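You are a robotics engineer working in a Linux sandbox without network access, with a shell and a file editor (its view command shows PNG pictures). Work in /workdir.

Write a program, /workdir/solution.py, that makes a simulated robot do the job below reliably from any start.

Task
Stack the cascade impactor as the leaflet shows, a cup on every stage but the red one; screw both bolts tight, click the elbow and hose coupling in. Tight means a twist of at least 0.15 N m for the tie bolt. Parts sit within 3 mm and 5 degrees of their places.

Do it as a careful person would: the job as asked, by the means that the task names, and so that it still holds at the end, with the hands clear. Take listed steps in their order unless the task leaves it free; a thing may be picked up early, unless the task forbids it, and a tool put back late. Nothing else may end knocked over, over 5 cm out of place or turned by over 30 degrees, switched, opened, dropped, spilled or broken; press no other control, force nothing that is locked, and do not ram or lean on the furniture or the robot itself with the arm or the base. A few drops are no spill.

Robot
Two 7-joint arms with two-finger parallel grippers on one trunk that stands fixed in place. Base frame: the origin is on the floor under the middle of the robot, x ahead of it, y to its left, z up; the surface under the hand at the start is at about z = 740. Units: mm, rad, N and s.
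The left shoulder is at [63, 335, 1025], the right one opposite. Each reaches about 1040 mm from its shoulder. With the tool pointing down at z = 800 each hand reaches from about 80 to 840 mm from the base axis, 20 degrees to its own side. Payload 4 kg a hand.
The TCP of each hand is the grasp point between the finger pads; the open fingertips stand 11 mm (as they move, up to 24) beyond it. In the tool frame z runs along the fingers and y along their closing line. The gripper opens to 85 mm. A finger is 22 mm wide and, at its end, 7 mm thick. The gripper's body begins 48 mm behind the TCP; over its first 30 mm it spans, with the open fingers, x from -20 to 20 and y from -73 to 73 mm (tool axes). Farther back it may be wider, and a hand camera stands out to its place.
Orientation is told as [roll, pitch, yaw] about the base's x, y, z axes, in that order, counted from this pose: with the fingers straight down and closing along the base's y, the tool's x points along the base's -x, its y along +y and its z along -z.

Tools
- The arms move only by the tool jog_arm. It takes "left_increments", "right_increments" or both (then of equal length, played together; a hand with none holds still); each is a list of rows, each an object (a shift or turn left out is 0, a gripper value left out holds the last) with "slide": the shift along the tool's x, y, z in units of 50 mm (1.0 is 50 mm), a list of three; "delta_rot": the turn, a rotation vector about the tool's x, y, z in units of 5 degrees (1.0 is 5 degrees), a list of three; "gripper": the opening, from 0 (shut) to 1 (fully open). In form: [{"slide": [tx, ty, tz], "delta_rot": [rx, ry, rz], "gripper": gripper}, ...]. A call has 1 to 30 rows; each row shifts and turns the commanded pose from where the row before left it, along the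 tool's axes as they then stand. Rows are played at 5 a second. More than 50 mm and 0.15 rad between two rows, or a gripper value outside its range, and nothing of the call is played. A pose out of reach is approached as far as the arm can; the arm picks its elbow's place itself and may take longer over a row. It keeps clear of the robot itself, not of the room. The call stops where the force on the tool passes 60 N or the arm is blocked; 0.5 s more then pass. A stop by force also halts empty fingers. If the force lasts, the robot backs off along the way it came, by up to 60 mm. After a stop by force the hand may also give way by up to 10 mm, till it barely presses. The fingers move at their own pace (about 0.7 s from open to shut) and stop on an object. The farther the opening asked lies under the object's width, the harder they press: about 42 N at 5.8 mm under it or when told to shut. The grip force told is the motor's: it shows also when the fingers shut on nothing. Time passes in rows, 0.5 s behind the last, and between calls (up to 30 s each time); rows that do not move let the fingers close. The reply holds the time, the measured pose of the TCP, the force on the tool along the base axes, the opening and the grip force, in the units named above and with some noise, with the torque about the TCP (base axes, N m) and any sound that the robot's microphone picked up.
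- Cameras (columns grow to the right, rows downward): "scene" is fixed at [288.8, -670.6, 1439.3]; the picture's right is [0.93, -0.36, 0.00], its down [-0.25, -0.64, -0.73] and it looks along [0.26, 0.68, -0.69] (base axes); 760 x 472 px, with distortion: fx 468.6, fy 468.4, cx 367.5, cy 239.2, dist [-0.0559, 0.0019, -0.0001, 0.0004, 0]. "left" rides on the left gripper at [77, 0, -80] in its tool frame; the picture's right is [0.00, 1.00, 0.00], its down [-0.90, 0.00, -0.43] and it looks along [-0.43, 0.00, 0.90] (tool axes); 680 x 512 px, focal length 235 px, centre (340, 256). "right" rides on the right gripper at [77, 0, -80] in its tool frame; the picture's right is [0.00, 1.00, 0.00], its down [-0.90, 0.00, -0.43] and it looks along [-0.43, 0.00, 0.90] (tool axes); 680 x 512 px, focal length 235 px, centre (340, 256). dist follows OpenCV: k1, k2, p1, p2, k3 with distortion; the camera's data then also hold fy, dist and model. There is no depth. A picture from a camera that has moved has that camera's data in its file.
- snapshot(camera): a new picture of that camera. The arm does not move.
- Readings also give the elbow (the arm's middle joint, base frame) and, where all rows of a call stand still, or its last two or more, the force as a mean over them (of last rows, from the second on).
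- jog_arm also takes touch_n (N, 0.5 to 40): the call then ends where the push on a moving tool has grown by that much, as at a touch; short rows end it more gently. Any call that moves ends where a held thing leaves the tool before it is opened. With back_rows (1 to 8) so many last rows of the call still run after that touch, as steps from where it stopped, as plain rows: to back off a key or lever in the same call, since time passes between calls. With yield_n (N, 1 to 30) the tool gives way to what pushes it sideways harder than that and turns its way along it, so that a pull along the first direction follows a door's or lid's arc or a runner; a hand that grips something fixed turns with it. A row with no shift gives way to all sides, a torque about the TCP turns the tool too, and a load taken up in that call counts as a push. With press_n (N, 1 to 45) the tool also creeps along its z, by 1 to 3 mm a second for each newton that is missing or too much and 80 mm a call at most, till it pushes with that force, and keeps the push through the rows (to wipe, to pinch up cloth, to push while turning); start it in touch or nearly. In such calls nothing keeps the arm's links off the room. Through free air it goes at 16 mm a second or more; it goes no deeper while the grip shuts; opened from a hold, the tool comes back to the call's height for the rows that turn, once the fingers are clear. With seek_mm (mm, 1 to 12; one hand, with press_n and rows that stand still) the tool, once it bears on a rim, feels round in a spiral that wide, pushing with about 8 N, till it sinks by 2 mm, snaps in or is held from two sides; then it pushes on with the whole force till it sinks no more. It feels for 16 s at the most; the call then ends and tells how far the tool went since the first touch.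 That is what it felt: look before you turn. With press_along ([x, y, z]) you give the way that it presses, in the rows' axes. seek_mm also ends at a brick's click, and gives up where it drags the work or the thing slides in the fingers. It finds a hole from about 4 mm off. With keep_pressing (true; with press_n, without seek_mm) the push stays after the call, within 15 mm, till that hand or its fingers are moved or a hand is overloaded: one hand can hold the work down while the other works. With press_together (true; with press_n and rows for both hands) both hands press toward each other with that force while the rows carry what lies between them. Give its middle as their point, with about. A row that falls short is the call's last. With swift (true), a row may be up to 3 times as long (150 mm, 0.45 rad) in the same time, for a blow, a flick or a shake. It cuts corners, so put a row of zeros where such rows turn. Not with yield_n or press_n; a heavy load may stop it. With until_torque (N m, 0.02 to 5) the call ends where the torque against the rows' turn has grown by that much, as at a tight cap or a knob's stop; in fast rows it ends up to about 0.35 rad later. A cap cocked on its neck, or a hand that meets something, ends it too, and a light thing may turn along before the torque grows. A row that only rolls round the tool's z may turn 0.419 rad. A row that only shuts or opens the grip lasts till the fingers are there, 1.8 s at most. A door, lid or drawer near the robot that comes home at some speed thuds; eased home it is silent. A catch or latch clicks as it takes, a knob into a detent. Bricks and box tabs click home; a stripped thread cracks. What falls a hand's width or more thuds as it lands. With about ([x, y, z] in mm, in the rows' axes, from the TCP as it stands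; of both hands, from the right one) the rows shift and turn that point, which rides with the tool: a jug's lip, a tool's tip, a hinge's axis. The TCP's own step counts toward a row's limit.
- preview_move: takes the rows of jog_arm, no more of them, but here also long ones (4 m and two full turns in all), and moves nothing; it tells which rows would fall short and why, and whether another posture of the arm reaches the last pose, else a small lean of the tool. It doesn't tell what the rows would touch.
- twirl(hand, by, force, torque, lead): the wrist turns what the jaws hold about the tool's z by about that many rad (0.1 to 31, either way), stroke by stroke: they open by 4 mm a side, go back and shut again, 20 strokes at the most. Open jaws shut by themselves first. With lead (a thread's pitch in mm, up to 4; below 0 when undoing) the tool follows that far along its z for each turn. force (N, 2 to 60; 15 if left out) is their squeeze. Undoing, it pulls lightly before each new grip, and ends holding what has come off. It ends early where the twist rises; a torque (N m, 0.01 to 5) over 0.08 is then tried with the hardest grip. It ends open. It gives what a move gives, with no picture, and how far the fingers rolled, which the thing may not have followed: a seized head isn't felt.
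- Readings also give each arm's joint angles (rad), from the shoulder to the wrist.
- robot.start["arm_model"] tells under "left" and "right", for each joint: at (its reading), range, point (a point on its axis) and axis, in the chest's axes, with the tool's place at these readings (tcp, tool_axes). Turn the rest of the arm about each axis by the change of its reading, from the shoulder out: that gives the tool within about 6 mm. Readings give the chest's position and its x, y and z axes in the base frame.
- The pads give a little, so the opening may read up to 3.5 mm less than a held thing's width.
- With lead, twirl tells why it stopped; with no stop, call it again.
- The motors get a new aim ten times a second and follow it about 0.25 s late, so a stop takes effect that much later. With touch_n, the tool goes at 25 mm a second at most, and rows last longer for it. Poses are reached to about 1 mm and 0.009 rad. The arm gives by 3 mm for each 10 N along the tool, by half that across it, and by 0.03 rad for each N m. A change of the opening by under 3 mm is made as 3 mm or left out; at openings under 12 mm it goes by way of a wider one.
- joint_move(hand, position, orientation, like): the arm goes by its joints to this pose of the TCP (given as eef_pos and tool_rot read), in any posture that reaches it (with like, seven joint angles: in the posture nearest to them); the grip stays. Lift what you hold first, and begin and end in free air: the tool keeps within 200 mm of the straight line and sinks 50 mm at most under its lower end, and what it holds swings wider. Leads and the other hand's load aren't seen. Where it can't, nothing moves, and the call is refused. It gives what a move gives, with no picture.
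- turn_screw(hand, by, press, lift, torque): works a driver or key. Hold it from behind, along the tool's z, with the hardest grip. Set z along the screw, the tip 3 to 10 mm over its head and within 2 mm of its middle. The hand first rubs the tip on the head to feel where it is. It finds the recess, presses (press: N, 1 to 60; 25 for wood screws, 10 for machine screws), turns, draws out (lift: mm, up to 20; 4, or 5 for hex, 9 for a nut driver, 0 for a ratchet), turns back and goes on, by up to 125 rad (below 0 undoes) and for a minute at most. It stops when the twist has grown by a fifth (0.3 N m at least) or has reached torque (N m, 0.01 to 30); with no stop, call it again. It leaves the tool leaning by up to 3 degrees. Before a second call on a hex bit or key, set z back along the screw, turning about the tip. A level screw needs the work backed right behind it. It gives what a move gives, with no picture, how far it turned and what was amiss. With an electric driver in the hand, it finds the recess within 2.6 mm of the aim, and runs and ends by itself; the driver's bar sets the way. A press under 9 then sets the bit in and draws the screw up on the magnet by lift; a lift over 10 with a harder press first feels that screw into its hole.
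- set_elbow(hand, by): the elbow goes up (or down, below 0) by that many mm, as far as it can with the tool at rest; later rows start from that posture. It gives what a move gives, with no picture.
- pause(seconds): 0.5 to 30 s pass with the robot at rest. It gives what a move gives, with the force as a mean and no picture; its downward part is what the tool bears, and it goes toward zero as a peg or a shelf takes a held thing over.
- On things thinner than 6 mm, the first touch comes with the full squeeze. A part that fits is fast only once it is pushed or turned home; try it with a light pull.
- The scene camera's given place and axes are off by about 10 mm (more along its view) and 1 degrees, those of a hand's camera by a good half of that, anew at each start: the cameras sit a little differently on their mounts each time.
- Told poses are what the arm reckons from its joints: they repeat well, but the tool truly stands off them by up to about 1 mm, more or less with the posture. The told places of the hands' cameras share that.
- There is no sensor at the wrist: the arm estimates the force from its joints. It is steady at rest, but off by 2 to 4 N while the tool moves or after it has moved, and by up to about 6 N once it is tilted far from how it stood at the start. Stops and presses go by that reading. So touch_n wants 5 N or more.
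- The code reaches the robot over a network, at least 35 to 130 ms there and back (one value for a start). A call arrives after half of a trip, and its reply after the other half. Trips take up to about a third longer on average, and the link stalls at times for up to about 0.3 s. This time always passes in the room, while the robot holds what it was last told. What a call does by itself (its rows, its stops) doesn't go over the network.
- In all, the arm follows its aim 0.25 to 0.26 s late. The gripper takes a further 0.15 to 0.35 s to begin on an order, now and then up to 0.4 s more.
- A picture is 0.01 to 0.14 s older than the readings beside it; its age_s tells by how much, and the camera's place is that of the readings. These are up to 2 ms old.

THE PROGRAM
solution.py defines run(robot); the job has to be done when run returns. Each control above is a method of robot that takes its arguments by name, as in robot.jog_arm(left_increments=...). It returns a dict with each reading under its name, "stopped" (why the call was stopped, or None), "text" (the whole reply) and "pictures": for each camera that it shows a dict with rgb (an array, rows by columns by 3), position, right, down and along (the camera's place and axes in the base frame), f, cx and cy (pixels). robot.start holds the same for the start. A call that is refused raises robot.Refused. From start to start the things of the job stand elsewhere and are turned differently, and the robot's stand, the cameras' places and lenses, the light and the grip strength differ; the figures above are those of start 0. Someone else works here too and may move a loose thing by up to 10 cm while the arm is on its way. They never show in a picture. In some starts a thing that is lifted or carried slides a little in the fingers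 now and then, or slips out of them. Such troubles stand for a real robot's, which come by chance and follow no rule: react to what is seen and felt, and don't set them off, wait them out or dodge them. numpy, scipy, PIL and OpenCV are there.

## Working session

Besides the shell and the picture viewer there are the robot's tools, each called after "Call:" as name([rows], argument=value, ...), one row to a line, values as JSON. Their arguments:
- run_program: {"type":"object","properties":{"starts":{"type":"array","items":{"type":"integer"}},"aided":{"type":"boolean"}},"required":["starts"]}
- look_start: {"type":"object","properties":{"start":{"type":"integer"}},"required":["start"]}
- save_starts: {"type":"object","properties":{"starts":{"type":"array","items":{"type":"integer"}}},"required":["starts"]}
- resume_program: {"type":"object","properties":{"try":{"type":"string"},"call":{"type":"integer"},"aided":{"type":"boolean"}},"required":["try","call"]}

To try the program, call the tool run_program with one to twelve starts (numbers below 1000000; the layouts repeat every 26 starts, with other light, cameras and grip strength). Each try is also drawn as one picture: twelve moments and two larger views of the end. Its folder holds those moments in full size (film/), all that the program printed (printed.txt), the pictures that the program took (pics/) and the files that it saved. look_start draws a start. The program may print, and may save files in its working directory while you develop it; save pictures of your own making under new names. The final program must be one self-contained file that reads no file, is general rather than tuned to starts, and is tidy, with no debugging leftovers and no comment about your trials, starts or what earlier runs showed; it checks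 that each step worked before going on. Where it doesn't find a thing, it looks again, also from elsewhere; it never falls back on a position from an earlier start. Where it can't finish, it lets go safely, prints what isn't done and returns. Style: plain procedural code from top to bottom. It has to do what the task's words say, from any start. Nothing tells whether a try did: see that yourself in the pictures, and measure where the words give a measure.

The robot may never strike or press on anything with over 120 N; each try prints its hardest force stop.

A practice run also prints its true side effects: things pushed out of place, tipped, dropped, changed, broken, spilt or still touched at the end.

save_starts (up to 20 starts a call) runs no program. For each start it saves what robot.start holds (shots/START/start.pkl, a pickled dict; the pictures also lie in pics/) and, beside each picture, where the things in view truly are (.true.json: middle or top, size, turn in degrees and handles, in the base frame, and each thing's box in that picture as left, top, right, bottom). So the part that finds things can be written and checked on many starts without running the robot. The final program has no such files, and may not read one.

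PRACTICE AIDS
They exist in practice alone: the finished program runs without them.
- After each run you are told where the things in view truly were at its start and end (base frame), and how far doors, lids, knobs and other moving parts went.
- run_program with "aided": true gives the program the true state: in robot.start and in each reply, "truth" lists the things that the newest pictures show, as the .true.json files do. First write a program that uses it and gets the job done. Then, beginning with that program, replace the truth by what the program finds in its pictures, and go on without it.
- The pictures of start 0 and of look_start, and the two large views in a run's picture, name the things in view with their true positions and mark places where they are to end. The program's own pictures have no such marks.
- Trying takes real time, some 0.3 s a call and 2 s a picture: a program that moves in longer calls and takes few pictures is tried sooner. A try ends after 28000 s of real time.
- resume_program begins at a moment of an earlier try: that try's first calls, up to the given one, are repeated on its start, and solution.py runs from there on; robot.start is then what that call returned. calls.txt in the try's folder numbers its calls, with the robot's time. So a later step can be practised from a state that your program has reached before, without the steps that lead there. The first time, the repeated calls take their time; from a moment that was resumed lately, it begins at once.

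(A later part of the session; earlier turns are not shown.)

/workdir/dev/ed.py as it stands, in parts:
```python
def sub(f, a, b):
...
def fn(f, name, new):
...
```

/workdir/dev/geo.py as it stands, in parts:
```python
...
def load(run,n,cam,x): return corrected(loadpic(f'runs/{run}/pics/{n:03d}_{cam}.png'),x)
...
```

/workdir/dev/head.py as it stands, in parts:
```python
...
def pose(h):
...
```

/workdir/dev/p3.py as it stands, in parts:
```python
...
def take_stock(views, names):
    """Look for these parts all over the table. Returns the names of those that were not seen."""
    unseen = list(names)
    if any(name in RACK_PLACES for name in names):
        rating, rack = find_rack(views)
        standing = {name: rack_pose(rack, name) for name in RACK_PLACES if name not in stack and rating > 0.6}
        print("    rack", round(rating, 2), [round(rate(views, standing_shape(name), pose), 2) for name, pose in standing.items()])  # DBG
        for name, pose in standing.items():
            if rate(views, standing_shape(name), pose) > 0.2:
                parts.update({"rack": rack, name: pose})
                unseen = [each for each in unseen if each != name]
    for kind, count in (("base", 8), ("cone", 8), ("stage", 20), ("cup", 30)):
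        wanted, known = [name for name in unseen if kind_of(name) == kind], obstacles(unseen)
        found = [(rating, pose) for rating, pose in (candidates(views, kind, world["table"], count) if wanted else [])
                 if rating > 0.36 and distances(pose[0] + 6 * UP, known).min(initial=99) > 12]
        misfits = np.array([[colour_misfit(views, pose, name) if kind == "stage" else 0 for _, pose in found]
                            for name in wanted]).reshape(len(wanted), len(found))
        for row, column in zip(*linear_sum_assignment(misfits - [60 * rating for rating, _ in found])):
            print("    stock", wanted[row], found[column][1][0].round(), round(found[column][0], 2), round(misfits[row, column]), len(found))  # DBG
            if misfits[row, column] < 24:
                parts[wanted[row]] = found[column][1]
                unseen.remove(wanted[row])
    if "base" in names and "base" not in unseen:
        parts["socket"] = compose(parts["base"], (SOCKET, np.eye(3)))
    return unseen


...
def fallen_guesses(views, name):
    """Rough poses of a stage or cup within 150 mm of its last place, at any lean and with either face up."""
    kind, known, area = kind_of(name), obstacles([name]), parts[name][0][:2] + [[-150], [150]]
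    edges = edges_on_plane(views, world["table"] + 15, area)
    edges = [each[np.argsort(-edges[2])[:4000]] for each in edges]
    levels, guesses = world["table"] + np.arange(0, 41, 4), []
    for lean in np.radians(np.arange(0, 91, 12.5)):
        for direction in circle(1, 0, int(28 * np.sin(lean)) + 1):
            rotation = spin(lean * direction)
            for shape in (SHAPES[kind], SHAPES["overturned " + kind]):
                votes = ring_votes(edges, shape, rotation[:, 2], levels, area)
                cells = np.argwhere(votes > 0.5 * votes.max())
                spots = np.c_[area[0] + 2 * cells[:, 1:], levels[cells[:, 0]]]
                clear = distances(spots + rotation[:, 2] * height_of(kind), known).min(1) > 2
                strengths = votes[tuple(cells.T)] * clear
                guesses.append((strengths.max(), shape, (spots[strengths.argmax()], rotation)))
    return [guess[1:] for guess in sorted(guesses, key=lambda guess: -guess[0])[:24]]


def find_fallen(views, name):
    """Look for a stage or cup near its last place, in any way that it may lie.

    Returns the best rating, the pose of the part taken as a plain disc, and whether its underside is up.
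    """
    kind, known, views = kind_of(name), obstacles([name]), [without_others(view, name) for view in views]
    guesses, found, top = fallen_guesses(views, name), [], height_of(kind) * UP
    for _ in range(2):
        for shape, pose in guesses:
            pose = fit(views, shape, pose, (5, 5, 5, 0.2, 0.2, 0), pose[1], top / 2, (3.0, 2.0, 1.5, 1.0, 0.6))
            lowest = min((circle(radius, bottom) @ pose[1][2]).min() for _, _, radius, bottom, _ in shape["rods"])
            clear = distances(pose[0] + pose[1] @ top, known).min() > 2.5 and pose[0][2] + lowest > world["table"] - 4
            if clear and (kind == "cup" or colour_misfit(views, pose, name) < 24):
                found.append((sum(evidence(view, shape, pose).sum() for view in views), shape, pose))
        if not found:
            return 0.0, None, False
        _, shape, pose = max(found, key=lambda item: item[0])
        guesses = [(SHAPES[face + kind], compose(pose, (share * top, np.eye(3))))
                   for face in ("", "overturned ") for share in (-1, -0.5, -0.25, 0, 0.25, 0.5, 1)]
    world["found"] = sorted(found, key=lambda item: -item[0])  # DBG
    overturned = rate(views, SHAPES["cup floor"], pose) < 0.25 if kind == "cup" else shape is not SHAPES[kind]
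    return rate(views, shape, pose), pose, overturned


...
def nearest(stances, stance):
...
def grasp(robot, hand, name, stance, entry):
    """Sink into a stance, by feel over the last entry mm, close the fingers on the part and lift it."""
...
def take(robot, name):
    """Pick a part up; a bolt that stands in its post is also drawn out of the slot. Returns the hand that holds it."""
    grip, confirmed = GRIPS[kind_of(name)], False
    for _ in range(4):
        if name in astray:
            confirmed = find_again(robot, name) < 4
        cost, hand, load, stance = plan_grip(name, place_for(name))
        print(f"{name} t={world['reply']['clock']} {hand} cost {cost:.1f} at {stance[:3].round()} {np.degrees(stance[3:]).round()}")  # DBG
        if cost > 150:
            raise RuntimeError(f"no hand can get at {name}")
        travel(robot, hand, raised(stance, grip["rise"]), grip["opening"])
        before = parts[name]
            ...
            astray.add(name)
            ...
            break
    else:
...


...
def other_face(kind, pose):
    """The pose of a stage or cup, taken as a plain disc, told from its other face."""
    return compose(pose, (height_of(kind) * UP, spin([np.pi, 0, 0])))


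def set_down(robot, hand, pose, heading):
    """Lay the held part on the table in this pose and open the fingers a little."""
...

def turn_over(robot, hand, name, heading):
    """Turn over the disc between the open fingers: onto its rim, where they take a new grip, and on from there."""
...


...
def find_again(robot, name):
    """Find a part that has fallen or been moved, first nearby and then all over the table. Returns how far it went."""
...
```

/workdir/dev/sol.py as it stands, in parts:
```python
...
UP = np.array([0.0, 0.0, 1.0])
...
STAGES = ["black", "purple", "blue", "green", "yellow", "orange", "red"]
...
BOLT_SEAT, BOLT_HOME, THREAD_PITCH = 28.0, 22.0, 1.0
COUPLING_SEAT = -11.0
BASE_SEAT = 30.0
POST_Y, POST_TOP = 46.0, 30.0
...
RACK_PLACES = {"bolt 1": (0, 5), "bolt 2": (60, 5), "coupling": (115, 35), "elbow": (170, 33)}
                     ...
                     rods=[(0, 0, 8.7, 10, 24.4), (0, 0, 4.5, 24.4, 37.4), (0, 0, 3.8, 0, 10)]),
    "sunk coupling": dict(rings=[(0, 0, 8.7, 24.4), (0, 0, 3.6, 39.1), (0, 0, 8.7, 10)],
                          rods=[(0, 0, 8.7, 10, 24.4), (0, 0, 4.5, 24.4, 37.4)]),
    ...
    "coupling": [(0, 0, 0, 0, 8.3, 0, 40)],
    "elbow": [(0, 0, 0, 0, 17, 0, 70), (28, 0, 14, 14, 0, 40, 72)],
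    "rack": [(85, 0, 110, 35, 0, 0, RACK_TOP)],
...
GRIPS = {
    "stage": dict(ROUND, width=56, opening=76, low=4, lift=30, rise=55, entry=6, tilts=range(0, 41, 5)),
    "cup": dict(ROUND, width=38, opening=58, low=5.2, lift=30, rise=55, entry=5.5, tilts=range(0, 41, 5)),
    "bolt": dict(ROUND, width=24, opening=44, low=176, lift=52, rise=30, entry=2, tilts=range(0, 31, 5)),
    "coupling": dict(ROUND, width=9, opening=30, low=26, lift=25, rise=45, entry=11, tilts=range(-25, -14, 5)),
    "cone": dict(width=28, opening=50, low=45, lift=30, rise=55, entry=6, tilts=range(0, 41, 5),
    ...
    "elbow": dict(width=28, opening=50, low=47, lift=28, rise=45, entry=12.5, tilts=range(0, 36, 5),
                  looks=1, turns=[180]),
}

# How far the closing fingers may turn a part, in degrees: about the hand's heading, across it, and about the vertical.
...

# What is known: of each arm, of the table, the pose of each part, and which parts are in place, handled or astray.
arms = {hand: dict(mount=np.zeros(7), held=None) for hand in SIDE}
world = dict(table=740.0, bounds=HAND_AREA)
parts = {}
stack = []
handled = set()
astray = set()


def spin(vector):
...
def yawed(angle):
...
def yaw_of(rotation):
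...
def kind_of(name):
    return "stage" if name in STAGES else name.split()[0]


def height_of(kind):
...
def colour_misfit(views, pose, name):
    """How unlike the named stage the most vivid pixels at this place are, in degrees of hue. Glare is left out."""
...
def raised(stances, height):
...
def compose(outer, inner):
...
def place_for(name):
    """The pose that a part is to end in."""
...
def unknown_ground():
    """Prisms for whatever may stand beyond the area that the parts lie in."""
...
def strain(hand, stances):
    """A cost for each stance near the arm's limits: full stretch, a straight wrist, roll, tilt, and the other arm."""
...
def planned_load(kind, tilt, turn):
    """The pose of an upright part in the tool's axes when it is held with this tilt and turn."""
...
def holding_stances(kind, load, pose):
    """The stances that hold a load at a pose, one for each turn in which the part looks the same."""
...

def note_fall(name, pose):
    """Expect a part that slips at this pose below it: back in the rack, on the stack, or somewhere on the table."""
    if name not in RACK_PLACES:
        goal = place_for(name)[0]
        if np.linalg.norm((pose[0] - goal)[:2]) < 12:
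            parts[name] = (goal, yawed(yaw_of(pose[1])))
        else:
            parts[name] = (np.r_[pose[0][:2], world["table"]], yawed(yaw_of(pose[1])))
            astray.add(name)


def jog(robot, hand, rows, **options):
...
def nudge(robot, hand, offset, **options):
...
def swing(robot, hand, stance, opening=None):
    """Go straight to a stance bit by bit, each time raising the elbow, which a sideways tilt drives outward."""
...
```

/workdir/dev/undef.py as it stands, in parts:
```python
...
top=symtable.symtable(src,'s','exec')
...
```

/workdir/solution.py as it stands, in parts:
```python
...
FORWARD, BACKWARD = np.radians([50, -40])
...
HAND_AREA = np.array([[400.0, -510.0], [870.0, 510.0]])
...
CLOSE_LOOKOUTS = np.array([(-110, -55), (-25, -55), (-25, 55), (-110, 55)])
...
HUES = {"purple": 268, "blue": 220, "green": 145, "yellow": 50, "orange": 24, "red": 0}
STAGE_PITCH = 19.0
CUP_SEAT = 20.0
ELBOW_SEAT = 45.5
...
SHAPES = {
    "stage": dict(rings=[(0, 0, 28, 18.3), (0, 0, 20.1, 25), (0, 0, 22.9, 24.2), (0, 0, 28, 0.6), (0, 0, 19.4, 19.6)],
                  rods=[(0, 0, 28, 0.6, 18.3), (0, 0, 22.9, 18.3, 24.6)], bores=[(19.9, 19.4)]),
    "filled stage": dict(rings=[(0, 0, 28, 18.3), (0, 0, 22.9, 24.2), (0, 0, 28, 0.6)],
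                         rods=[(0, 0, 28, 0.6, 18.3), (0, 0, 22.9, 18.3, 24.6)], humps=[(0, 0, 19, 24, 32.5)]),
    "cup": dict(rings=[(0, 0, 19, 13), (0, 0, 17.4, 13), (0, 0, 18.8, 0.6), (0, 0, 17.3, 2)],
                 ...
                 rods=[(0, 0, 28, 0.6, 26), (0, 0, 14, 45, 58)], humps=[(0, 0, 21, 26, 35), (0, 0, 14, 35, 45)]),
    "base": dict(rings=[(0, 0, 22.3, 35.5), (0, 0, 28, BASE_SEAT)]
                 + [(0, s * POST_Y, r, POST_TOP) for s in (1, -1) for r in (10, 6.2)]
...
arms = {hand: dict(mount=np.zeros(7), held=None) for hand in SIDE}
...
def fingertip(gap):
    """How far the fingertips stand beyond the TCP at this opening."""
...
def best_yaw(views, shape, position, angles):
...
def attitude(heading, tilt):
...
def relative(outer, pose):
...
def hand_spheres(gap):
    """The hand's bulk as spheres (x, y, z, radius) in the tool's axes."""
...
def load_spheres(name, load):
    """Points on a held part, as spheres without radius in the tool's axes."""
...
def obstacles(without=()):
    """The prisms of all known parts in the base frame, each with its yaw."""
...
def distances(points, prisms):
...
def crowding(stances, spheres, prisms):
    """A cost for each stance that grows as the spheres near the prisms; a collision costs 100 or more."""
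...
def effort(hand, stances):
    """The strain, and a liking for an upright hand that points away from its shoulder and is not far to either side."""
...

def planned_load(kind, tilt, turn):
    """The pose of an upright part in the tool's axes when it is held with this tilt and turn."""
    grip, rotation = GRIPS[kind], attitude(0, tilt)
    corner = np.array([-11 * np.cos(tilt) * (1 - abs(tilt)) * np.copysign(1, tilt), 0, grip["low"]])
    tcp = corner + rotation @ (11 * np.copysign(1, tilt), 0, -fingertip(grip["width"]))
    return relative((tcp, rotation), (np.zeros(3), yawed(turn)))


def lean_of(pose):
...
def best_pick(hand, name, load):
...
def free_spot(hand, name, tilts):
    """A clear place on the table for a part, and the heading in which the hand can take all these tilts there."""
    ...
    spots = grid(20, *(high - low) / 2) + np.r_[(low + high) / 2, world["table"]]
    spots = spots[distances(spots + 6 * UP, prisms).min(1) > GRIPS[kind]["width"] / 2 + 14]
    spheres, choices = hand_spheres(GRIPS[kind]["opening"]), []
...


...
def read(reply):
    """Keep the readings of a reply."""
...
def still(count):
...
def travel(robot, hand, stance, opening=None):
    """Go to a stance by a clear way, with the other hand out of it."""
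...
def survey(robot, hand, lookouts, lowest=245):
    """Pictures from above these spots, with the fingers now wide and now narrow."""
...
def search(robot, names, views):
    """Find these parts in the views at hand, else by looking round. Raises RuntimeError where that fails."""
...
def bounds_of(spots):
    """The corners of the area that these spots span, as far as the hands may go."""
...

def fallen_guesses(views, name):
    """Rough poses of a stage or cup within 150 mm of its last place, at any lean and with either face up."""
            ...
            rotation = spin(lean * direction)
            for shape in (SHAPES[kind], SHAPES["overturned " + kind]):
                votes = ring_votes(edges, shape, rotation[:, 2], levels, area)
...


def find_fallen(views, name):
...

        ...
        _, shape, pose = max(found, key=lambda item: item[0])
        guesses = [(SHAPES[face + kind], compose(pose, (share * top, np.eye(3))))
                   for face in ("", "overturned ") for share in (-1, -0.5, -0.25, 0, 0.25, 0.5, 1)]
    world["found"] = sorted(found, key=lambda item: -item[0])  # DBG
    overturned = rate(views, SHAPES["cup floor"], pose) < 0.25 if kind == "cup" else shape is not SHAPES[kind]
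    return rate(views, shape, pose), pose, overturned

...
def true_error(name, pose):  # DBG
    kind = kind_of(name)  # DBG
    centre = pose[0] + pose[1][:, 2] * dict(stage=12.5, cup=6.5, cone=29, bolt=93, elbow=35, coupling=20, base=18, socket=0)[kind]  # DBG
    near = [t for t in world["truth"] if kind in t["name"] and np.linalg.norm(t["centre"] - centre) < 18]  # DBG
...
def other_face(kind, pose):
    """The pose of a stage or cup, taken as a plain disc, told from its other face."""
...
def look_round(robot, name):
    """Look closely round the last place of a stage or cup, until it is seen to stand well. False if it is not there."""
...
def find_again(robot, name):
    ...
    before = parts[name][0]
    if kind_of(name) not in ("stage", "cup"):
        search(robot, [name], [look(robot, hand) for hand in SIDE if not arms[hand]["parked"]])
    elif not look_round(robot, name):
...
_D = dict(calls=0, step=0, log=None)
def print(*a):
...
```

View /tmp/o.png

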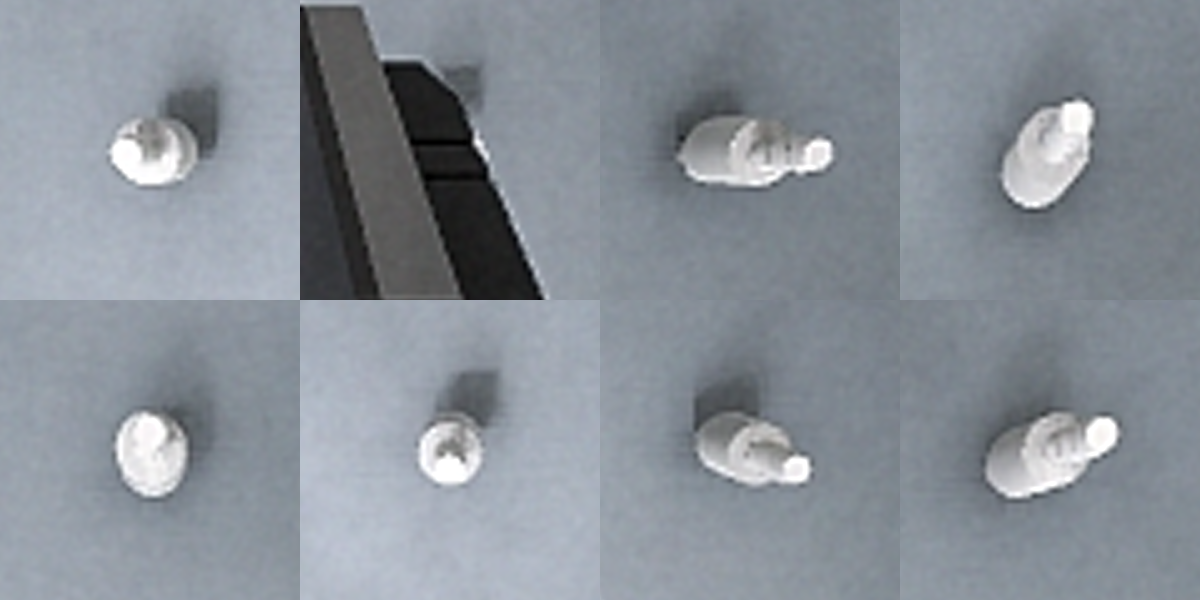

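```bash
cd /workdir; for d in runs/0{2,3,4}*_start*; do f=$d/log.txt; [ -f $f ] || f=$d/printed.txt; n=$(grep -c "slipped out" $f); [ $n -gt 0 ] && echo "$d: $(grep -B1 'slipped out' $f | grep -v '^--' | sed 's/ slipped out of the fingers; trying again//; s/ *lost at/@/' | tr '\n' ' ' | cut -c1-230)"; done; ls -d runs/0{2,3,4}*_start* | wc -l
```

```text
runs/021_start33: @ [ 21. -29.  66.] 48.8 black 
runs/021_start36: @ [41. 47. 93.] 31.2 cup 5 
runs/021_start40: @ [ -23. -105.   91.] 48.8 blue @ [-14.  79.  92.] 30.8 cup 2 @ [ 0.  1. 44.] 13.1 bolt 2 
runs/025_start134: @ [ 1.  1. 25.] 45.6   take: red slipped out of the fingers 
runs/025_start19: @ [-0.  0. 25.] 49.2   take: black slipped out of the fingers 
runs/025_start33: @ [ 0. -0. 24.] 48.8   take: orange slipped out of the fingers 
runs/028_start16: @ [ 12. -57.  33.] 49.5 orange 
runs/028_start23: @ [-51.   7.  94.] 49.2 purple @ [ 11. 166.  33.] 31.2 cup 1 @ [ -36. -146.   33.] 49.2 red 
runs/028_start25: @ [-0.  0. 31.] 30.8 cup 1 @ [-0. -0. 30.] 30.8 cup 3 @ [ 48. -75. 112.] 31.7 cup 3 @ [ 61. 268.  33.] 31.2 cup 5 
runs/029_start13:     [96] pic scene gap  SLIP call 90 cone: cone slipped out of the finger at [ 0.  1. 29.] -> [(array([-5., 10., 29.]), 0, 38.0)] 
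runs/029_start134:     [281] pic scene gap  SLIP call 275 coupling: coupling slipped out of the fi at [-95. 173.  13.] -> [] 
runs/029_start22:     [235] pic scene gap  SLIP call 229 cone: cone slipped out of the finger at [ -5. -13.  40.] -> [(array([-21., -53.,  30.]), 0, -11.0)] 
runs/029_start23:     [133] pic scene gap  SLIP call 127 bolt 2: bolt 2 slipped out of the fing at [-0.  0. 52.] -> [(array([-100.,  170.,   15.]), 94, -143.0), (array([-0., -1., 94.]), 0, -74.0)] 
runs/029_start25:     [305] pic scene gap  SLIP call 299 cone: cone slipped out of the finger at [-249.  -92.   56.] -> [(array([-233.,  -76.,   29.]), 0, 90.0)] 
runs/031_start24: @ [ 0.  0. 30.] 49.2 == TROUBLE purple purple slipped out of the fingers 190 @ [-336.   84.   99.] 30.5 == TROUBLE cup 1 cup 1 slipped out of the fingers 200 @ [ 0.  1. 31.] 47.2 == TROUBLE orange orange slipped out of the fingers
runs/032_start15: @ [ 88. 120. 149.] 30.9 cup 3 @ [ -48. -149.   33.] 47.1 red @ [ -37. -156.   32.] 47.1 red 
runs/032_start26: @ [-0.  1. 30.] 30.4 cup 6 
runs/032_start27: @ [-15.  42.  64.] 30.7 cup 1 
runs/032_start28: @ [-151.   55.   33.] 30.8 cup 6 
runs/034_start53: @ [ 17. -52.  89.] 46.1 black @ [ 29. -29.  89.] 45.6 yellow 
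runs/034_start56: @ [-0. -0. 29.] 31.2 cup 2 @ [19. 67. 41.] 30.8 cup 4 @ [ 1.  0. 51.] 16.7 bolt 2 
runs/034_start57: @ [-0.  0. 30.] 49.2 black @ [-0.  0. 30.] 47.2 black @ [ 0. -0. 29.] 49.6 black 
runs/034_start58: @ [-0.  0. 22.] 30.5 cup 6 
runs/034_start61: @ [ 0. -0. 30.] 31.2 cup 1 @ [52. 61. 81.] 29.1 cup 5 @ [ 71.  60. 112.] 30.0 cup 5 @ [21. 61. 36.] 29.1 cup 4 @ [-160.  -89.  107.] 49.2 red 
runs/035_start200: cup 2 
runs/035_start201: purple bolt 2 
runs/035_start204: cup 5 
runs/035_start206: cup 3 blue 
runs/035_start207: cup 3 
runs/038_start204: @ [ 84. 183.  33.] 30.8 cup 3 
runs/038_start64: @ [ 0.  0. 30.] 49.3 orange @ [-205. -128.   41.] 49.0 red @ [ 0. -2. 42.] 14.3 bolt 1 
runs/039_start204: @ [  8. -68.  33.] 49.2 red 
runs/039_start64: @ [ -49. -221.   34.] 49.6 yellow @ [18.  1. 32.] 31.6 cup 1 @ [-1. -0. 30.] 49.0 red 
runs/040_start211: cup 2 bolt 1 
runs/040_start214: cup 3 cone 
runs/040_start215: cup 6 cup 1 
runs/040_start216: cone 
runs/040_start218: cup 4 
runs/040_start219: cup 2 purple blue blue cup 4 
runs/040_start220: cone does not sit in its place; trying again cone 
runs/041_start223: @ [ -64. -100.   81.] 49.6 green @ [103. -95. 114.] 49.3 orange 
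runs/041_start224: @ [ 0.  1. 46.] 16.4 bolt 2 
runs/041_start226: @ [-0.  1. 44.] 16.3 bolt 2 @ [-144.   77.   23.] 2.4 coupling 
runs/041_start228: @ [ 31. -49.  50.] 49.1 black @ [-1. -0. 30.] 49.1 red @ [-144.   44.  114.] 18.9 cone @ [ 1. -1. 47.] 13.3 bolt 2 
runs/041_start233: @ [-102. -183.   35.] 49.2 yellow 
115
```

```bash
cd /workdir; cat dev/droptest.py; ls dev; grep -n "t=" runs/041_start226/log.txt | cut -c1-90
```

```text
_put, _find, _dropped = put, find_fallen, set()
_rng = np.random.default_rng(int(_t.time()))


def find_fallen(views, name):
    state = dict(arms=arms, world={k: v for k, v in world.items() if k not in ("reply", "found")}, parts=parts, stack=stack, calls=_D["calls"], name=name,
                 views=[{k: v for k, v in view.items() if k != "tree"} for view in views])
    _p.dump(state, open(f"fallen_{_D['calls']}.pkl", "wb"))
    return _find(views, name)


def put(robot, hand, name):
    kind, first = kind_of(name), name not in _dropped
    _dropped.add(name)
    if kind in ("stage", "cup") and first and _rng.random() < 0.45:
        for _ in range(200):
            if _rng.random() < 0.75:
                x, y = _rng.choice([-1, 1], 2) * ((52 + _rng.uniform(-5, 20), _rng.uniform(0, 80)) if _rng.random() < 0.6 else (_rng.uniform(0, 52), 80 + _rng.uniform(-5, 20)))
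                spot = parts["base"][0] + (-abs(x), y, _rng.uniform(60, 130))
            else:
                other = parts[_rng.choice([n for n in STAGES + CUPS + ["cone"] if n not in stack])][0]
                spot = other + circle(_rng.uniform(15, 45), _rng.uniform(35, 100), 24)[_rng.integers(24)]
            st = holding_stances(kind, arms[hand]["load"], (spot, np.eye(3)))
            c = effort(hand, st) + crowding(st, np.r_[hand_spheres(80), load_spheres(name, arms[hand]["load"])], obstacles([name]))
            if c.min() < 15: break
        travel(robot, hand, st[c.argmin()])
        print(f" DROP {name} at {(spot - parts['base'][0]).round()}")
        read(robot.jog_arm(**{hand + "_increments": [dict(gripper=(GRIPS[kind]["width"] + 4) / 85, delta_rot=[0, float(_rng.uniform(-1.5, 1.5)), 0])] + still(3)}))
        arms[hand]["aim"] = arms[hand]["pose"]
        arms[hand]["gap"] = 0
        rise(robot, hand, 30, opening=GRIPS[kind]["width"] + 4) if False else None
        arm = arms[hand]
        arm.update(held=None); astray.add(name)
        position, rotation = compose(arm["pose"], arm["load"])
        parts[name] = (np.r_[position[:2], world["table"]], yawed(yaw_of(rotation)))
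        arm["gap"] = GRIPS[kind]["width"]
        raise RuntimeError(f"{name} dropped")
    _put(robot, hand, name)
Q.pkl
Q2.pkl
ba.py
bolttest.py
build.sh
cal004l.npy
cal006r.npy
carrytest.py
clicktest.py
droptest.py
ed.py
edg.py
fing.py
fing2.py
fliptest.py
geo.py
head.py
kin.py
lib.py
mont.py
mpics.py
off.py
p1.py
p1_028.bak
p1_034.bak
p1_035.bak
p1_040.bak
p2.py
p2_028.bak
p2_034.bak
p2_035.bak
p2_040.bak
p3.py
p3_028.bak
p3_034.bak
p3_035.bak
p3_040.bak
probe.py
racktest.py
resfall.sh
sliptest.py
sol.py
sol_035_clean.py
sol_040_clean.py
sol_041_clean.py
survey.py
t1.py
t10.py
t11.py
t12.py
t13.py
t14.py
t15.py
t16.py
t17.py
t18.py
t19.py
t2.py
t20.py
t21.py
t22.py
t23.py
t24.py
t25.py
t26.py
t27.py
t28.py
t29.py
t3.py
t30.py
t31.py
t32.py
t4.py
t5.py
t6.py
t7.py
t8.py
t9.py
truecal.pkl
truth.pkl
undef.py
wrap.py
30:black t=48.2 left cost 5.9 at [539. 164. 767.] [45. 20.]
52:cup 2 t=96.0 right cost 11.9 at [ 838. -244.  770.] [-45.  35.]
74:purple t=132.6 right cost 0.6 at [ 574. -125.  765.] [30.  5.]
95:cup 1 t=159.1 right cost 3.2 at [ 660. -229.  770.] [30. 15.]
116:blue t=185.0 left cost 3.0 at [542. 314. 767.] [75. 20.]
138:cup 4 t=217.0 right cost 0.8 at [593. -38. 770.] [30. 10.]
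160:green t=249.1 right cost 1.6 at [ 557. -254.  766.] [60. 10.]
182:cup 5 t=278.1 right cost 0.6 at [570.  52. 770.] [30. 10.]
203:yellow t=304.4 right cost 2.0 at [ 827. -141.  767.] [15. 20.]
224:cup 6 t=330.4 right cost 1.3 at [ 551. -323.  770.] [60. 10.]
245:orange t=357.4 left cost 2.2 at [654. 224. 767.] [-60.  20.]
268:cup 3 t=390.3 right cost 2.6 at [ 520. -458.  771.] [-90.  20.]
290:red t=425.3 left cost 2.1 at [731. 104. 767.] [ 0. 20.]
312:cone t=457.0 left cost 1.9 at [765. 239. 812.] [-46.  25.]
340:bolt 1 t=488.9 right cost 17.9 at [ 738. -232.  947.] [50. 15.]
367:bolt 2 t=524.4 right cost 8.2 at [ 743. -289.  947.] [ 5. 10.]
378:bolt 2 t=539.2 right cost 8.2 at [ 743. -289.  947.] [ 5. 10.]
404:tighten bolt 1 t=566.8 right [699. -24. 966.] [26.  6.]
419:tighten bolt 2 t=776.9 right [ 701. -115.  966.] [18.9  0. ]
434:elbow t=986.9 right cost 1.7 at [ 750. -399.  846.] [ 5. 20.]
458:coupling t=1029.9 right cost 10.3 at [ 748. -338.  828.] [110. -25.]
471:coupling t=1053.6 right cost 10.3 at [ 748. -338.  828.] [110. -25.]
```

```bash
cd /workdir; for i in 1 2 3; do cp dev/p$i.py dev/p${i}_041.bak; done; cat dev/ed.py; cd dev; python - <<'EOF'
from ed import *
sub('p1','''    "sunk coupling": dict(''','''    "overturned coupling": dict(rings=[(0, 0, 8.7, 15.6), (0, 0, 3.6, 0.9), (0, 0, 8.7, 30), (0, 0, 3.2, 39.4)],
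                                rods=[(0, 0, 8.7, 15.6, 30), (0, 0, 4.5, 2.6, 15.6), (0, 0, 3.8, 30, 40)]),
    "sunk coupling": dict(''')
sub('p1','''    "elbow": [(0, 0, 0, 0, 17, 0, 70)''','''    "lying coupling": [(-3, 0, 13, 0, 8.7, 0, 17.4)],
    "elbow": [(0, 0, 0, 0, 17, 0, 70)''')
sub('p1','''                  looks=1, turns=[180]),
''','''                  looks=1, turns=[180]),
    "lying coupling": dict(width=17.4, opening=40, low=2.5, lift=30, rise=55, looks=2),
''')
sub('p1','COUPLING_SEAT = -11.0\n','COUPLING_SEAT, COUPLING_WAIST = -11.0, 17.2\n')
sub('p1','''# What is known: of each arm, of the table, the pose of each part, and which parts are in place, handled or astray.
''','''# What is known: of each arm, of the table, the pose of each part, and which parts are in place, handled, astray or
# lying. The pose of a lying coupling has its origin under the waist and its x toward the plug.
''')
sub('p1','astray = set()\n','astray = set()\nlying = set()\n')
sub('p1','''    return "stage" if name in STAGES else name.split()[0]''','''    return "stage" if name in STAGES else "lying " * (name in lying) + name.split()[0]''')
fn('p2','note_fall','''def note_fall(name, pose):
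    """Expect a part that slips at this pose below it: back in the rack, in its place, or somewhere on the table."""
    goal = place_for(name)[0]
    if name in RACK_PLACES and (name != "coupling" or np.linalg.norm((pose[0] - parts[name][0])[:2]) < 12):
        return
    if np.linalg.norm((pose[0] - goal)[:2]) < 12:
        parts[name] = (goal, yawed(yaw_of(pose[1])))
    else:
        parts[name] = (np.r_[pose[0][:2], world["table"]], yawed(yaw_of(pose[1])))
        astray.add(name)
''')
sub('p3','"""Rough poses of a stage or cup within','"""Rough poses of a round part within')
sub('p3','"""Look for a stage or cup near its last place, in any way that it may lie.','"""Look for a round part near its last place, in any way that it may lie.')
sub('p3','(kind == "cup" or colour_misfit(views, pose, name) < 24)','(kind != "stage" or colour_misfit(views, pose, name) < 24)')
sub('p3','''(("base", 8), ("cone", 8), ("stage", 20), ("cup", 30))''','''(("base", 8), ("cone", 8), ("stage", 20), ("cup", 30), ("coupling", 12))''')
sub('p3','''    grip, confirmed = GRIPS[kind_of(name)], False
    for _ in range(4):
        if name in astray:
            confirmed = find_again(robot, name) < 4
''','''    confirmed = False
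    for _ in range(4):
        if name in astray:
            confirmed = find_again(robot, name) < 4
        grip = GRIPS[kind_of(name)]
''')
sub('p3','"""The pose of a stage or cup, taken as a plain disc, told from its other face."""','"""The pose of a round part, taken as a plain disc, told from its other face."""')
fn('p3','turn_over','''def tip_over(robot, hand, name, heading, tilt, reach):
    """Take a new grip, with this tilt, on the part between the open fingers and stand it on the end that its x axis
    points to, reach mm from its middle."""
    kind, start = kind_of(name), parts[name]
    stance = nearest(holding_stances(kind, planned_load(kind, tilt, 0), start), heading)
    nudge(robot, hand, 8 * UP, settle=0)
    swing(robot, hand, raised(stance, 8))
    grasp(robot, hand, name, stance, 2)
    set_down(robot, hand, compose(start, (np.array([-height_of(kind) / 2, 0, reach]), spin([0, np.pi / 2, 0]))), heading)
''')
EOF
grep -n "def tip_over" -B3 -A45 p3.py | head -80
```

```text
def sub(f, a, b):
    f='/workdir/dev/'+f+'.py'; s=open(f).read(); assert s.count(a)==1,(f,a[:80],s.count(a)); open(f,'w').write(s.replace(a,b))
def fn(f, name, new):
    "replace a whole top-level function"
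    import re
    f='/workdir/dev/'+f+'.py'; s=open(f).read()
    m=re.search(r'^def '+name+r'\(.*?(?=\n\n\n|\n  # DBG\n|\n?\Z)',s,re.S|re.M); assert m,name
    open(f,'w').write(s[:m.start()]+new.strip('\n')+s[m.end():] if new else s[:m.start()]+s[m.end()+3:])
421-    set_fingers(robot, hand, GRIPS[kind]["width"] + RELEASE)
422-
423-
424:def tip_over(robot, hand, name, heading, tilt, reach):
425-    """Take a new grip, with this tilt, on the part between the open fingers and stand it on the end that its x axis
426-    points to, reach mm from its middle."""
427-    kind, start = kind_of(name), parts[name]
428-    stance = nearest(holding_stances(kind, planned_load(kind, tilt, 0), start), heading)
429-    nudge(robot, hand, 8 * UP, settle=0)
430-    swing(robot, hand, raised(stance, 8))
431-    grasp(robot, hand, name, stance, 2)
432-    set_down(robot, hand, compose(start, (np.array([-height_of(kind) / 2, 0, reach]), spin([0, np.pi / 2, 0]))), heading)
433-
434-
435-def stand_up(robot, name, overturned):
436-    """Lay a stage or cup that has fallen badly flat on a free spot, right side up."""
437-    kind, grip = kind_of(name), GRIPS[kind_of(name)]
438-    choices = [(*best_pick(hand, name, planned_load(kind, tilt, 0)), hand, tilt)
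439-               for hand in SIDE for tilt in np.linspace(BACKWARD, FORWARD, 19)]
440-    cost, stance, hand, tilt = min(choices, key=lambda choice: choice[0] + 4 * choice[3] ** 2)
441-    room, spot, heading = free_spot(hand, name, np.linspace(BACKWARD, FORWARD, 4) if overturned else [tilt])
442-    print(f"stand up {name} {overturned} t={world['reply']['clock']} {hand} cost {cost:.1f} at {stance[:3].round()} {np.degrees(stance[3:]).round()} tilt {np.degrees(tilt):.0f} room {room:.1f} {spot.round()} {np.degrees(heading[3]):.0f}")  # DBG
443-    if max(cost, room) > 150:
444-        raise RuntimeError(f"there is no room to stand {name} up")
445-    travel(robot, hand, raised(stance, grip["rise"]), grip["opening"])
446-    grasp(robot, hand, name, stance, 35)
447-    set_down(robot, hand, (spot, np.eye(3)), heading)
448-    if overturned:
449-        turn_over(robot, hand, name, heading)
450-    nudge(robot, hand, grip["rise"] * UP, step=15)
451-
452-
453-def look_round(robot, name):
454-    """Look closely round the last place of a stage or cup, until it is seen to stand well. False if it is not there."""
455-    for _ in range(4):
456-        spot = np.clip(parts[name][0][:2], *HAND_AREA + [[70], [-70]])
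457-        views = survey(robot, "left" if spot[1] > 0 else "right", spot + CLOSE_LOOKOUTS, 105)
458-        rating, pose, overturned = find_fallen(views, name)
459-        print(f"fallen {name} r={rating:.2f} over {overturned}", pose and (f"lean {np.degrees(lean_of(pose)):.0f} at {pose[0].round()}", true_error(name, pose)))  # DBG
460-        if rating < 0.36:
461-            return False
462-        parts[name], world["bounds"] = pose, bounds_of([*world["bounds"], pose[0][:2]])
463-        if not overturned and lean_of(pose) < 0.16 and pose[0][2] < world["table"] + 5:
464-            parts[name] = (np.r_[pose[0][:2], world["table"]], np.eye(3))
465-            return True
466-        stand_up(robot, name, overturned)
467-    raise RuntimeError(f"{name} does not come to stand upright")
468-
469-
```

```bash
cd /workdir/dev; python - <<'EOF'
from ed import *
fn('p3','tip_over','''def on_end(kind, pose, reach):
    """The pose of a flat part after it is tipped onto the end that its x points to, reach mm from its origin."""
    return compose(pose, (np.array([-height_of(kind) / 2, 0, reach]), spin([0, np.pi / 2, 0])))


def tip_over(robot, hand, name, heading, tilt, end):
    """Take a new grip with this tilt on the part between the open fingers, and set it down in another pose."""
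    kind = kind_of(name)
    stance = nearest(holding_stances(kind, planned_load(kind, tilt, 0), parts[name]), heading)
    nudge(robot, hand, 8 * UP, settle=0)
    swing(robot, hand, raised(stance, 8))
    grasp(robot, hand, name, stance, 2)
    set_down(robot, hand, end, heading)
''')
fn('p3','stand_up','''def fetch_fallen(robot, name, to_tip):
    """Bring a fallen part to a free spot, with room to tip it over if asked. Returns the hand and a stance there.

    A cone may be set down on its rim, at what lean the wrist cannot take out of it: it settles on its foot.
    """
    kind, grip = kind_of(name), GRIPS[kind_of(name)]
    tilts = np.radians(np.arange(-90, 91, 5)) if kind == "cone" else np.linspace(BACKWARD, FORWARD, 19)
    choices = [(*best_pick(hand, name, planned_load(kind, tilt, 0)), hand, tilt, tilt - np.clip(tilt, BACKWARD, FORWARD))
               for hand in SIDE for tilt in tilts]
    cost, stance, hand, tilt, lean = min(choices, key=lambda choice: choice[0] + 4 * choice[3] ** 2 + 40 * choice[4] ** 2)
    room, spot, heading = free_spot(hand, name, np.linspace(BACKWARD, FORWARD, 4) if to_tip else [tilt - lean])
    print(f"stand up {name} {to_tip} t={world['reply']['clock']} {hand} cost {cost:.1f} at {stance[:3].round()} {np.degrees(stance[3:]).round()} tilt {np.degrees(tilt):.0f} room {room:.1f} {spot.round()} {np.degrees(heading[3]):.0f}")  # DBG
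    if max(cost, room) > 150:
        raise RuntimeError(f"there is no room to stand {name} up")
    travel(robot, hand, raised(stance, grip["rise"]), grip["opening"])
    grasp(robot, hand, name, stance, 35)
    rotation = attitude(heading[3], tilt - lean) @ arms[hand]["load"][1]
    set_down(robot, hand, (spot + FOOT_RADIUS * abs(np.sin(lean)) * UP, rotation), heading)
    return hand, heading


def stand_up(robot, name, overturned):
    """Stand a part that has fallen badly on a free spot, right side up."""
    if name in ("cone", "coupling") and overturned:
        parts[name], overturned = other_face(name, parts[name]), False
    if name == "coupling":
        tip, axis = parts[name][0], parts[name][1][:, 2]
        lying.add(name)
        parts[name] = (tip + COUPLING_WAIST * axis - 8.7 * UP, yawed(np.arctan2(-axis[1], -axis[0])))
    hand, heading = fetch_fallen(robot, name, overturned or name in lying)
    kind, (spot, rotation) = kind_of(name), parts[name]
    if name in lying:
        tilt = FORWARD if np.cos(yaw_of(rotation) - heading[3]) > 0 else BACKWARD
        tip_over(robot, hand, name, heading, tilt, on_end(kind, parts[name], COUPLING_WAIST))
        lying.remove(name)
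    elif overturned:
        flat = (spot, yawed(heading[3]))
        tip_over(robot, hand, name, heading, FORWARD, on_end(kind, flat, GRIPS[kind]["width"] / 2))
        parts[name] = other_face(kind, parts[name])
        tip_over(robot, hand, name, heading, BACKWARD, flat)
    parts[name] = (np.r_[spot[:2], world["table"]], np.eye(3))
    nudge(robot, hand, GRIPS[kind]["rise"] * UP, step=15)
''')
fn('p3','look_round','''def look_round(robot, name):
    """Look closely round the last place of a round part, until it is seen to stand well. False if it is not there."""
    lying.discard(name)
    for _ in range(4):
        spot = np.clip(parts[name][0][:2], *HAND_AREA + [[70], [-70]])
        views = survey(robot, "left" if spot[1] > 0 else "right", spot + CLOSE_LOOKOUTS, 105)
        rating, pose, overturned = find_fallen(views, name)
        print(f"fallen {name} r={rating:.2f} over {overturned}", pose and (f"lean {np.degrees(lean_of(pose)):.0f} at {pose[0].round()}", true_error(name, pose)))  # DBG
        if rating < 0.36:
            return False
        parts[name], world["bounds"] = pose, bounds_of([*world["bounds"], pose[0][:2]])
        on_table = pose[0][2] < world["table"] + 5
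        if not overturned and lean_of(pose) < 0.16 and (on_table or name == "coupling"):
            position = np.r_[pose[0][:2], world["table"]] if on_table else pose[0]
            yaws = np.radians(np.arange(0, 180, 3)) if name == "cone" else [0]
            parts[name] = best_yaw(views, SHAPES[kind_of(name)], position, yaws)
            return True
        stand_up(robot, name, overturned)
    raise RuntimeError(f"{name} does not come to stand upright")
''')
sub('p3','''    if kind_of(name) not in ("stage", "cup"):
        search(robot, [name], [look''','''    if kind_of(name) in ("bolt", "elbow"):
        search(robot, [name], [look''')
sub('p3','''def fallen_guesses(views, name):''','''def faces(kind):
    """The round outlines of a kind of part, told from its foot and from its top."""
    return dict(SHAPES[kind], lines=[]), SHAPES["overturned " + kind]


def fallen_guesses(views, name):''')
sub('p3','''for shape in (SHAPES[kind], SHAPES["overturned " + kind]):''','''for shape in faces(kind):''')
sub('p3','''        guesses = [(SHAPES[face + kind], compose(pose, (share * top, np.eye(3))))
                   for face in ("", "overturned ") for share in''','''        guesses = [(face, compose(pose, (share * top, np.eye(3))))
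                   for face in faces(kind) for share in''')
sub('p3','else shape is not SHAPES[kind]','else shape is faces(kind)[1]')
sub('p1','''    "base": dict(rings=''','''    "overturned cone": dict(rings=[(0, 0, 28, 57.4), (0, 0, 28, 32), (0, 0, 23.3, 58), (0, 0, 14, 0)],
                            rods=[(0, 0, 28, 32, 57.4), (0, 0, 14, 0, 13)], humps=[(0, 0, 21, 23, 32)]),
    "base": dict(rings=''')
sub('p1','STAGE_PITCH = 19.0\n','STAGE_PITCH, FOOT_RADIUS = 19.0, 28.0\n')
sub('p2','''    spots = spots[distances(spots + 6 * UP, prisms).min(1) > GRIPS[kind]["width"] / 2 + 14]''','''    extent = np.abs(load_spheres(name, (np.zeros(3), np.eye(3)))[:, :2]).max()
    spots = spots[distances(spots + 6 * UP, prisms).min(1) > extent + 14]''')
fn('p2','planned_load','''def planned_load(kind, tilt, turn):
    """The pose of an upright part in the tool's axes when it is held with this tilt and turn."""
    grip, rotation, side = GRIPS[kind], attitude(0, tilt), np.copysign(1, tilt)
    beyond = 10 * max(abs(tilt) - 0.9, 0) - 11 * np.cos(tilt) * (1 - abs(tilt))
    tcp = (side * beyond, 0, grip["low"]) + rotation @ (11 * side, 0, -fingertip(grip["width"]))
    return relative((tcp, rotation), (np.zeros(3), yawed(turn)))
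''')
sub('p3','''coupling=20, base=18, socket=0)[kind]''','''coupling=20, base=18, socket=0).get(kind, 0)''')
EOF
cat > toppletest.py <<'EOF'


_put, _find, _drops = put, find_fallen, [0]
_rng = np.random.default_rng(int(_t.time()))
DROPS, TARGET = NDROPS, "TARGETNAME"


def find_fallen(views, name):
    state = dict(arms=arms, world={k: v for k, v in world.items() if k not in ("reply", "found")}, parts=parts, stack=stack, calls=_D["calls"], name=name,
                 views=[{k: v for k, v in view.items() if k != "tree"} for view in views])
    _p.dump(state, open(f"fallen_{_D['calls']}.pkl", "wb"))
    print(" truth", [(t["centre"], t["tilt"], t["yaw"]) for t in world["truth"] if name in t["name"]])
    return _find(views, name)


def put(robot, hand, name):
    kind = kind_of(name)
    if name == TARGET and _drops[0] < DROPS:
        _drops[0] += 1
        for _ in range(300):
            spot = parts["base"][0] + (_rng.uniform(-130, 40), SIDE[hand] * _rng.uniform(90, 260), _rng.uniform(33, 70))
            st = holding_stances(kind, arms[hand]["load"], (spot, yawed(_rng.uniform(0, 6.3))))
            if name == "cone": st[:, 4] += _rng.uniform(0.8, 1.2) * np.where(st[:, 4] > 0.2, -1, 1)
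            else: st[:, 4] += _rng.uniform(0, 0.4)
            c = effort(hand, st) + crowding(st, np.r_[hand_spheres(80), load_spheres(name, arms[hand]["load"])], obstacles([name]))
            if c.min() < 15 and distances(spot * (1, 1, 0) + (0, 0, 745), obstacles([name])).min() > 50: break
        travel(robot, hand, st[c.argmin()])
        print(f" DROP {name} at {spot.round()}")
        read(robot.jog_arm(**{hand + "_increments": [dict(gripper=(GRIPS[kind]["width"] + 8) / 85)] + still(5)}))
        arm = arms[hand]
        arm.update(held=None, aim=arm["pose"]); astray.add(name)
        position, rotation = compose(arm["pose"], arm["load"])
        parts[name] = (np.r_[position[:2], world["table"]], yawed(yaw_of(rotation)))
        raise RuntimeError(f"{name} dropped")
    _put(robot, hand, name)
EOF
cd ..; dev/build.sh resume 041_start226 20; sed 's/NDROPS/4/; s/TARGETNAME/coupling/' dev/toppletest.py >> solution.py; python dev/undef.py | grep -v "unused local"
```

```text
resume at call 323
1755 solution.py
unused globals set()
```

Call:
resume_program(try="041_start226", call=323, aided=true)

```text
start 226: the program ran to its end; ended at 1234 s after 102 calls; force stops 0; side effects: none; picture: runs/042_start226/film.png
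truly, at the start (base frame, mm): black filter stage middle [542.0, 166.0, 753.0], turned 66.0 degrees; collection cup middle [595.0, -37.0, 746.0], turned -127.0 degrees; purple jet stage middle [575.0, -125.0, 753.0], turned -171.0 degrees; collection cup middle [572.0, 53.0, 746.0], turned 78.0 degrees; blue jet stage middle [543.0, 317.0, 753.0], turned 144.0 degrees; collection cup middle [843.0, -250.0, 746.0], turned -134.0 degrees; green jet stage middle [558.0, -253.0, 753.0], turned 85.0 degrees; collection cup middle [551.0, -321.0, 746.0], turned 168.0 degrees; yellow jet stage middle [830.0, -141.0, 753.0], turned -18.0 degrees; collection cup middle [663.0, -227.0, 746.0], turned 76.0 degrees; orange jet stage middle [656.0, 221.0, 753.0], turned 13.0 degrees; collection cup middle [519.0, -462.0, 746.0], turned 154.0 degrees; red jet stage middle [734.0, 104.0, 753.0], turned 9.0 degrees; inlet cone middle [769.0, 235.0, 769.0], turned -115.0 degrees; tie bolt middle [740.0, -230.0, 838.0], turned -85.0 degrees; tie bolt middle [745.0, -290.0, 838.0], turned -85.0 degrees
truly, at the end (base frame, mm): black filter stage middle [699.0, -70.0, 782.0], turned -39.0 degrees; collection cup middle [700.0, -69.0, 834.0], turned -127.0 degrees; purple jet stage middle [700.0, -69.0, 802.0], turned -156.0 degrees; collection cup middle [700.0, -70.0, 853.0], turned 62.0 degrees; blue jet stage middle [700.0, -70.0, 821.0], turned 39.0 degrees; collection cup middle [699.0, -70.0, 796.0], turned -119.0 degrees; green jet stage middle [700.0, -70.0, 840.0], turned 44.0 degrees; collection cup middle [701.0, -69.0, 873.0], turned 136.0 degrees; yellow jet stage middle [700.0, -70.0, 859.0], turned -3.0 degrees; collection cup middle [700.0, -69.0, 815.0], turned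 75.0 degrees; orange jet stage middle [700.0, -70.0, 878.0], turned 43.0 degrees; red jet stage middle [700.0, -70.0, 897.0], turned -22.0 degrees; inlet cone middle [700.0, -70.0, 932.0], turned -90.0 degrees; tie bolt middle [700.0, -24.0, 855.0], turned -105.0 degrees; tie bolt middle [700.0, -116.0, 855.0], turned -58.0 degrees; throat elbow middle [688.0, -69.0, 984.0], turned -90.0 degrees
there is no room to stand coupling up; trying again
there is no room to stand coupling up; trying again
there is no room to stand coupling up; trying again
there is no room to stand coupling up; trying again
there is no room to stand coupling up; trying again
there is no room to stand coupling up; trying again
there is no room to stand coupling up; trying again
there is no room to stand coupling up; trying again
there is no room to stand coupling up; trying again
Stopped: coupling could not be put in its place. Not done: coupling.
clock 1233.5 real 359 cpu 70
```

```bash
cd /workdir; grep -v "err \[\|pic " runs/042_start226/log.txt | head -30 | cut -c1-200
```

```text
 == step 20 coupling call 323 real 0 cpu 2
coupling t=1029.9 right cost 10.3 at [ 748. -338.  828.] [110. -25.]
    sight coupling r=0.72 moved [-0.7  0.4  0. ] yaw -0.0 
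    end [-1.1 -0.3  0.2] [ 2.3 -0.9  1.8]
    gap 7.9 q [ 0.14  1.05 -0.09  0.93  0.56  1.14  1.51]
 DROP coupling at [ 584. -219.  776.]
coupling dropped; trying again
 truth []
fallen coupling r=0.64 over True ('lean 89 at [ 537. -191.  748.]', '')
stand up coupling True t=1063.4 right cost 0.1 at [ 560. -191.  766.] [0. 0.] tilt 0 room 865.7 [521. -13. 740.] 0
there is no room to stand coupling up; trying again
 truth []
fallen coupling r=0.61 over False ('lean 90 at [ 577. -191.  748.]', '')
stand up coupling True t=1083.5 right cost 0.1 at [ 560. -191.  766.] [0. 0.] tilt 0 room 865.7 [521. -13. 740.] 0
there is no room to stand coupling up; trying again
 truth []
fallen coupling r=0.61 over False ('lean 90 at [ 577. -191.  748.]', '')
stand up coupling True t=1103.8 right cost 0.1 at [ 560. -191.  766.] [0. 0.] tilt 0 room 865.7 [521. -13. 740.] 0
there is no room to stand coupling up; trying again
 truth []
fallen coupling r=0.61 over False ('lean 89 at [ 577. -191.  748.]', '')
stand up coupling True t=1123.1 right cost 0.1 at [ 560. -191.  766.] [0. 0.] tilt 0 room 865.7 [521. -13. 740.] 0
there is no room to stand coupling up; trying again
 truth []
fallen coupling r=0.61 over True ('lean 92 at [ 537. -191.  749.]', '')
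stand up coupling True t=1143.2 right cost 0.1 at [ 560. -191.  766.] [-0.  0.] tilt 0 room 865.7 [521. -13. 740.] 0
there is no room to stand coupling up; trying again
 truth []
fallen coupling r=0.60 over True ('lean 90 at [ 537. -191.  748.]', '')
stand up coupling True t=1162.4 right cost 0.1 at [ 560. -191.  766.] [0. 0.] tilt 0 room 865.7 [521. -13. 740.] 0
```

```bash
cd /workdir; ls -l --time-style=full-iso runs/042_start226 | cut -c30-; ls -l --time-style=full-iso runs/041_start23{2,3}/log.txt | cut -c30-; uptime; cat > /tmp/fs.py <<'EOF'
import sys; sys.path.insert(0,'/workdir/dev')
from off import *
import sol as M
f=sorted(glob.glob('/workdir/runs/042_start226/fallen_*.pkl'))[0]
st=pickle.load(open(f,'rb')); M.parts.update(st['parts']); M.stack[:]=st['stack']; M.world.update(st['world'])
for h in M.SIDE: M.arms[h].update(st['arms'][h])
print(M.world['bounds'])
M.lying.add('coupling'); M.parts['coupling']=(np.array([560,-191,740.]),np.eye(3))
for t in np.linspace(M.BACKWARD,M.FORWARD,4):
  for spot in ([520,-300,740.],[460,-300,740.]):
    s=M.holding_stances('lying coupling',M.planned_load('lying coupling',t,0),(np.array(spot),np.eye(3)))
    print(round(np.degrees(t)),s.round(2)[0],M.effort('right',s).round(1),M.strain('right',M.raised(s,55)).round(1),M.crowding(s,M.hand_spheres(40),np.r_[M.obstacles(['coupling']),M.unknown_ground()]).round(1))
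EOF
python /tmp/fs.py
```

```text
580 1970-01-01 00:00:00.000000000 +0000 calls.txt
420 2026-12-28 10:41:42.927050636 +0000 fallen_341.pkl
112 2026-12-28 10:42:22.860349852 +0000 fallen_351.pkl
176 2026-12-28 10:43:00.947047132 +0000 fallen_361.pkl
480 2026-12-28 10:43:38.371303920 +0000 fallen_371.pkl
240 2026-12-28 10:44:16.415043743 +0000 fallen_381.pkl
464 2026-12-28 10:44:51.107042185 +0000 fallen_391.pkl
308 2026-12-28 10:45:22.935359269 +0000 fallen_401.pkl
476 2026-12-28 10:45:56.531039247 +0000 fallen_411.pkl
300 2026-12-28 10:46:26.127037918 +0000 fallen_421.pkl
096 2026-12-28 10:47:49.087034192 +0000 film
876 1970-01-01 00:00:00.000000000 +0000 film.png
193 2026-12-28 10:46:48.103036931 +0000 log.txt
096 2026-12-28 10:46:26.022983424 +0000 pics
566 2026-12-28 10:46:48.103036931 +0000 printed.txt
867 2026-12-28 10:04:40.407491481 +0000 solution.py
347 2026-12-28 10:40:49.084358787 +0000 state_20.pkl
3 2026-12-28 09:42:29.604245743 +0000 runs/041_start232/log.txt
7 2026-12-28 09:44:59.720157742 +0000 runs/041_start233/log.txt
 10:49:12 up 20:53,  0 users,  load average: 0.14, 0.16, 0.09
[[ 519.71905207 -462.02711004]
 [ 843.22457934  316.98713675]]
-40 [ 529.81 -300.    768.27    0.     -0.7 ] [   2.  1209.1] [   0.  1062.4] [0. 0.]
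-40 [ 469.81 -300.    768.27    0.     -0.7 ] [   2.  1397.1] [   0.  1206.9] [0. 0.]
-10 [ 522.35 -300.    768.45    0.     -0.17] [  0.1 475.5] [  0. 465.] [0. 0.]
-10 [ 462.35 -300.    768.45    0.     -0.17] [  0.1 555.7] [  0.  474.6] [0. 0.]
20 [ 515.26 -300.    769.2     0.      0.35] [202.9 459.2] [ 92.8 451.4] [0. 0.]
20 [ 455.26 -300.    769.2     0.      0.35] [293.9 462.8] [160.5 455. ] [0. 0.]
50 [ 507.47 -300.    766.62    0.      0.87] [1019.6  461.2] [882.8 450. ] [0. 0.]
50 [ 447.47 -300.    766.62    0.      0.87] [1261.9  458. ] [1100.9  447.7] [0. 0.]
```

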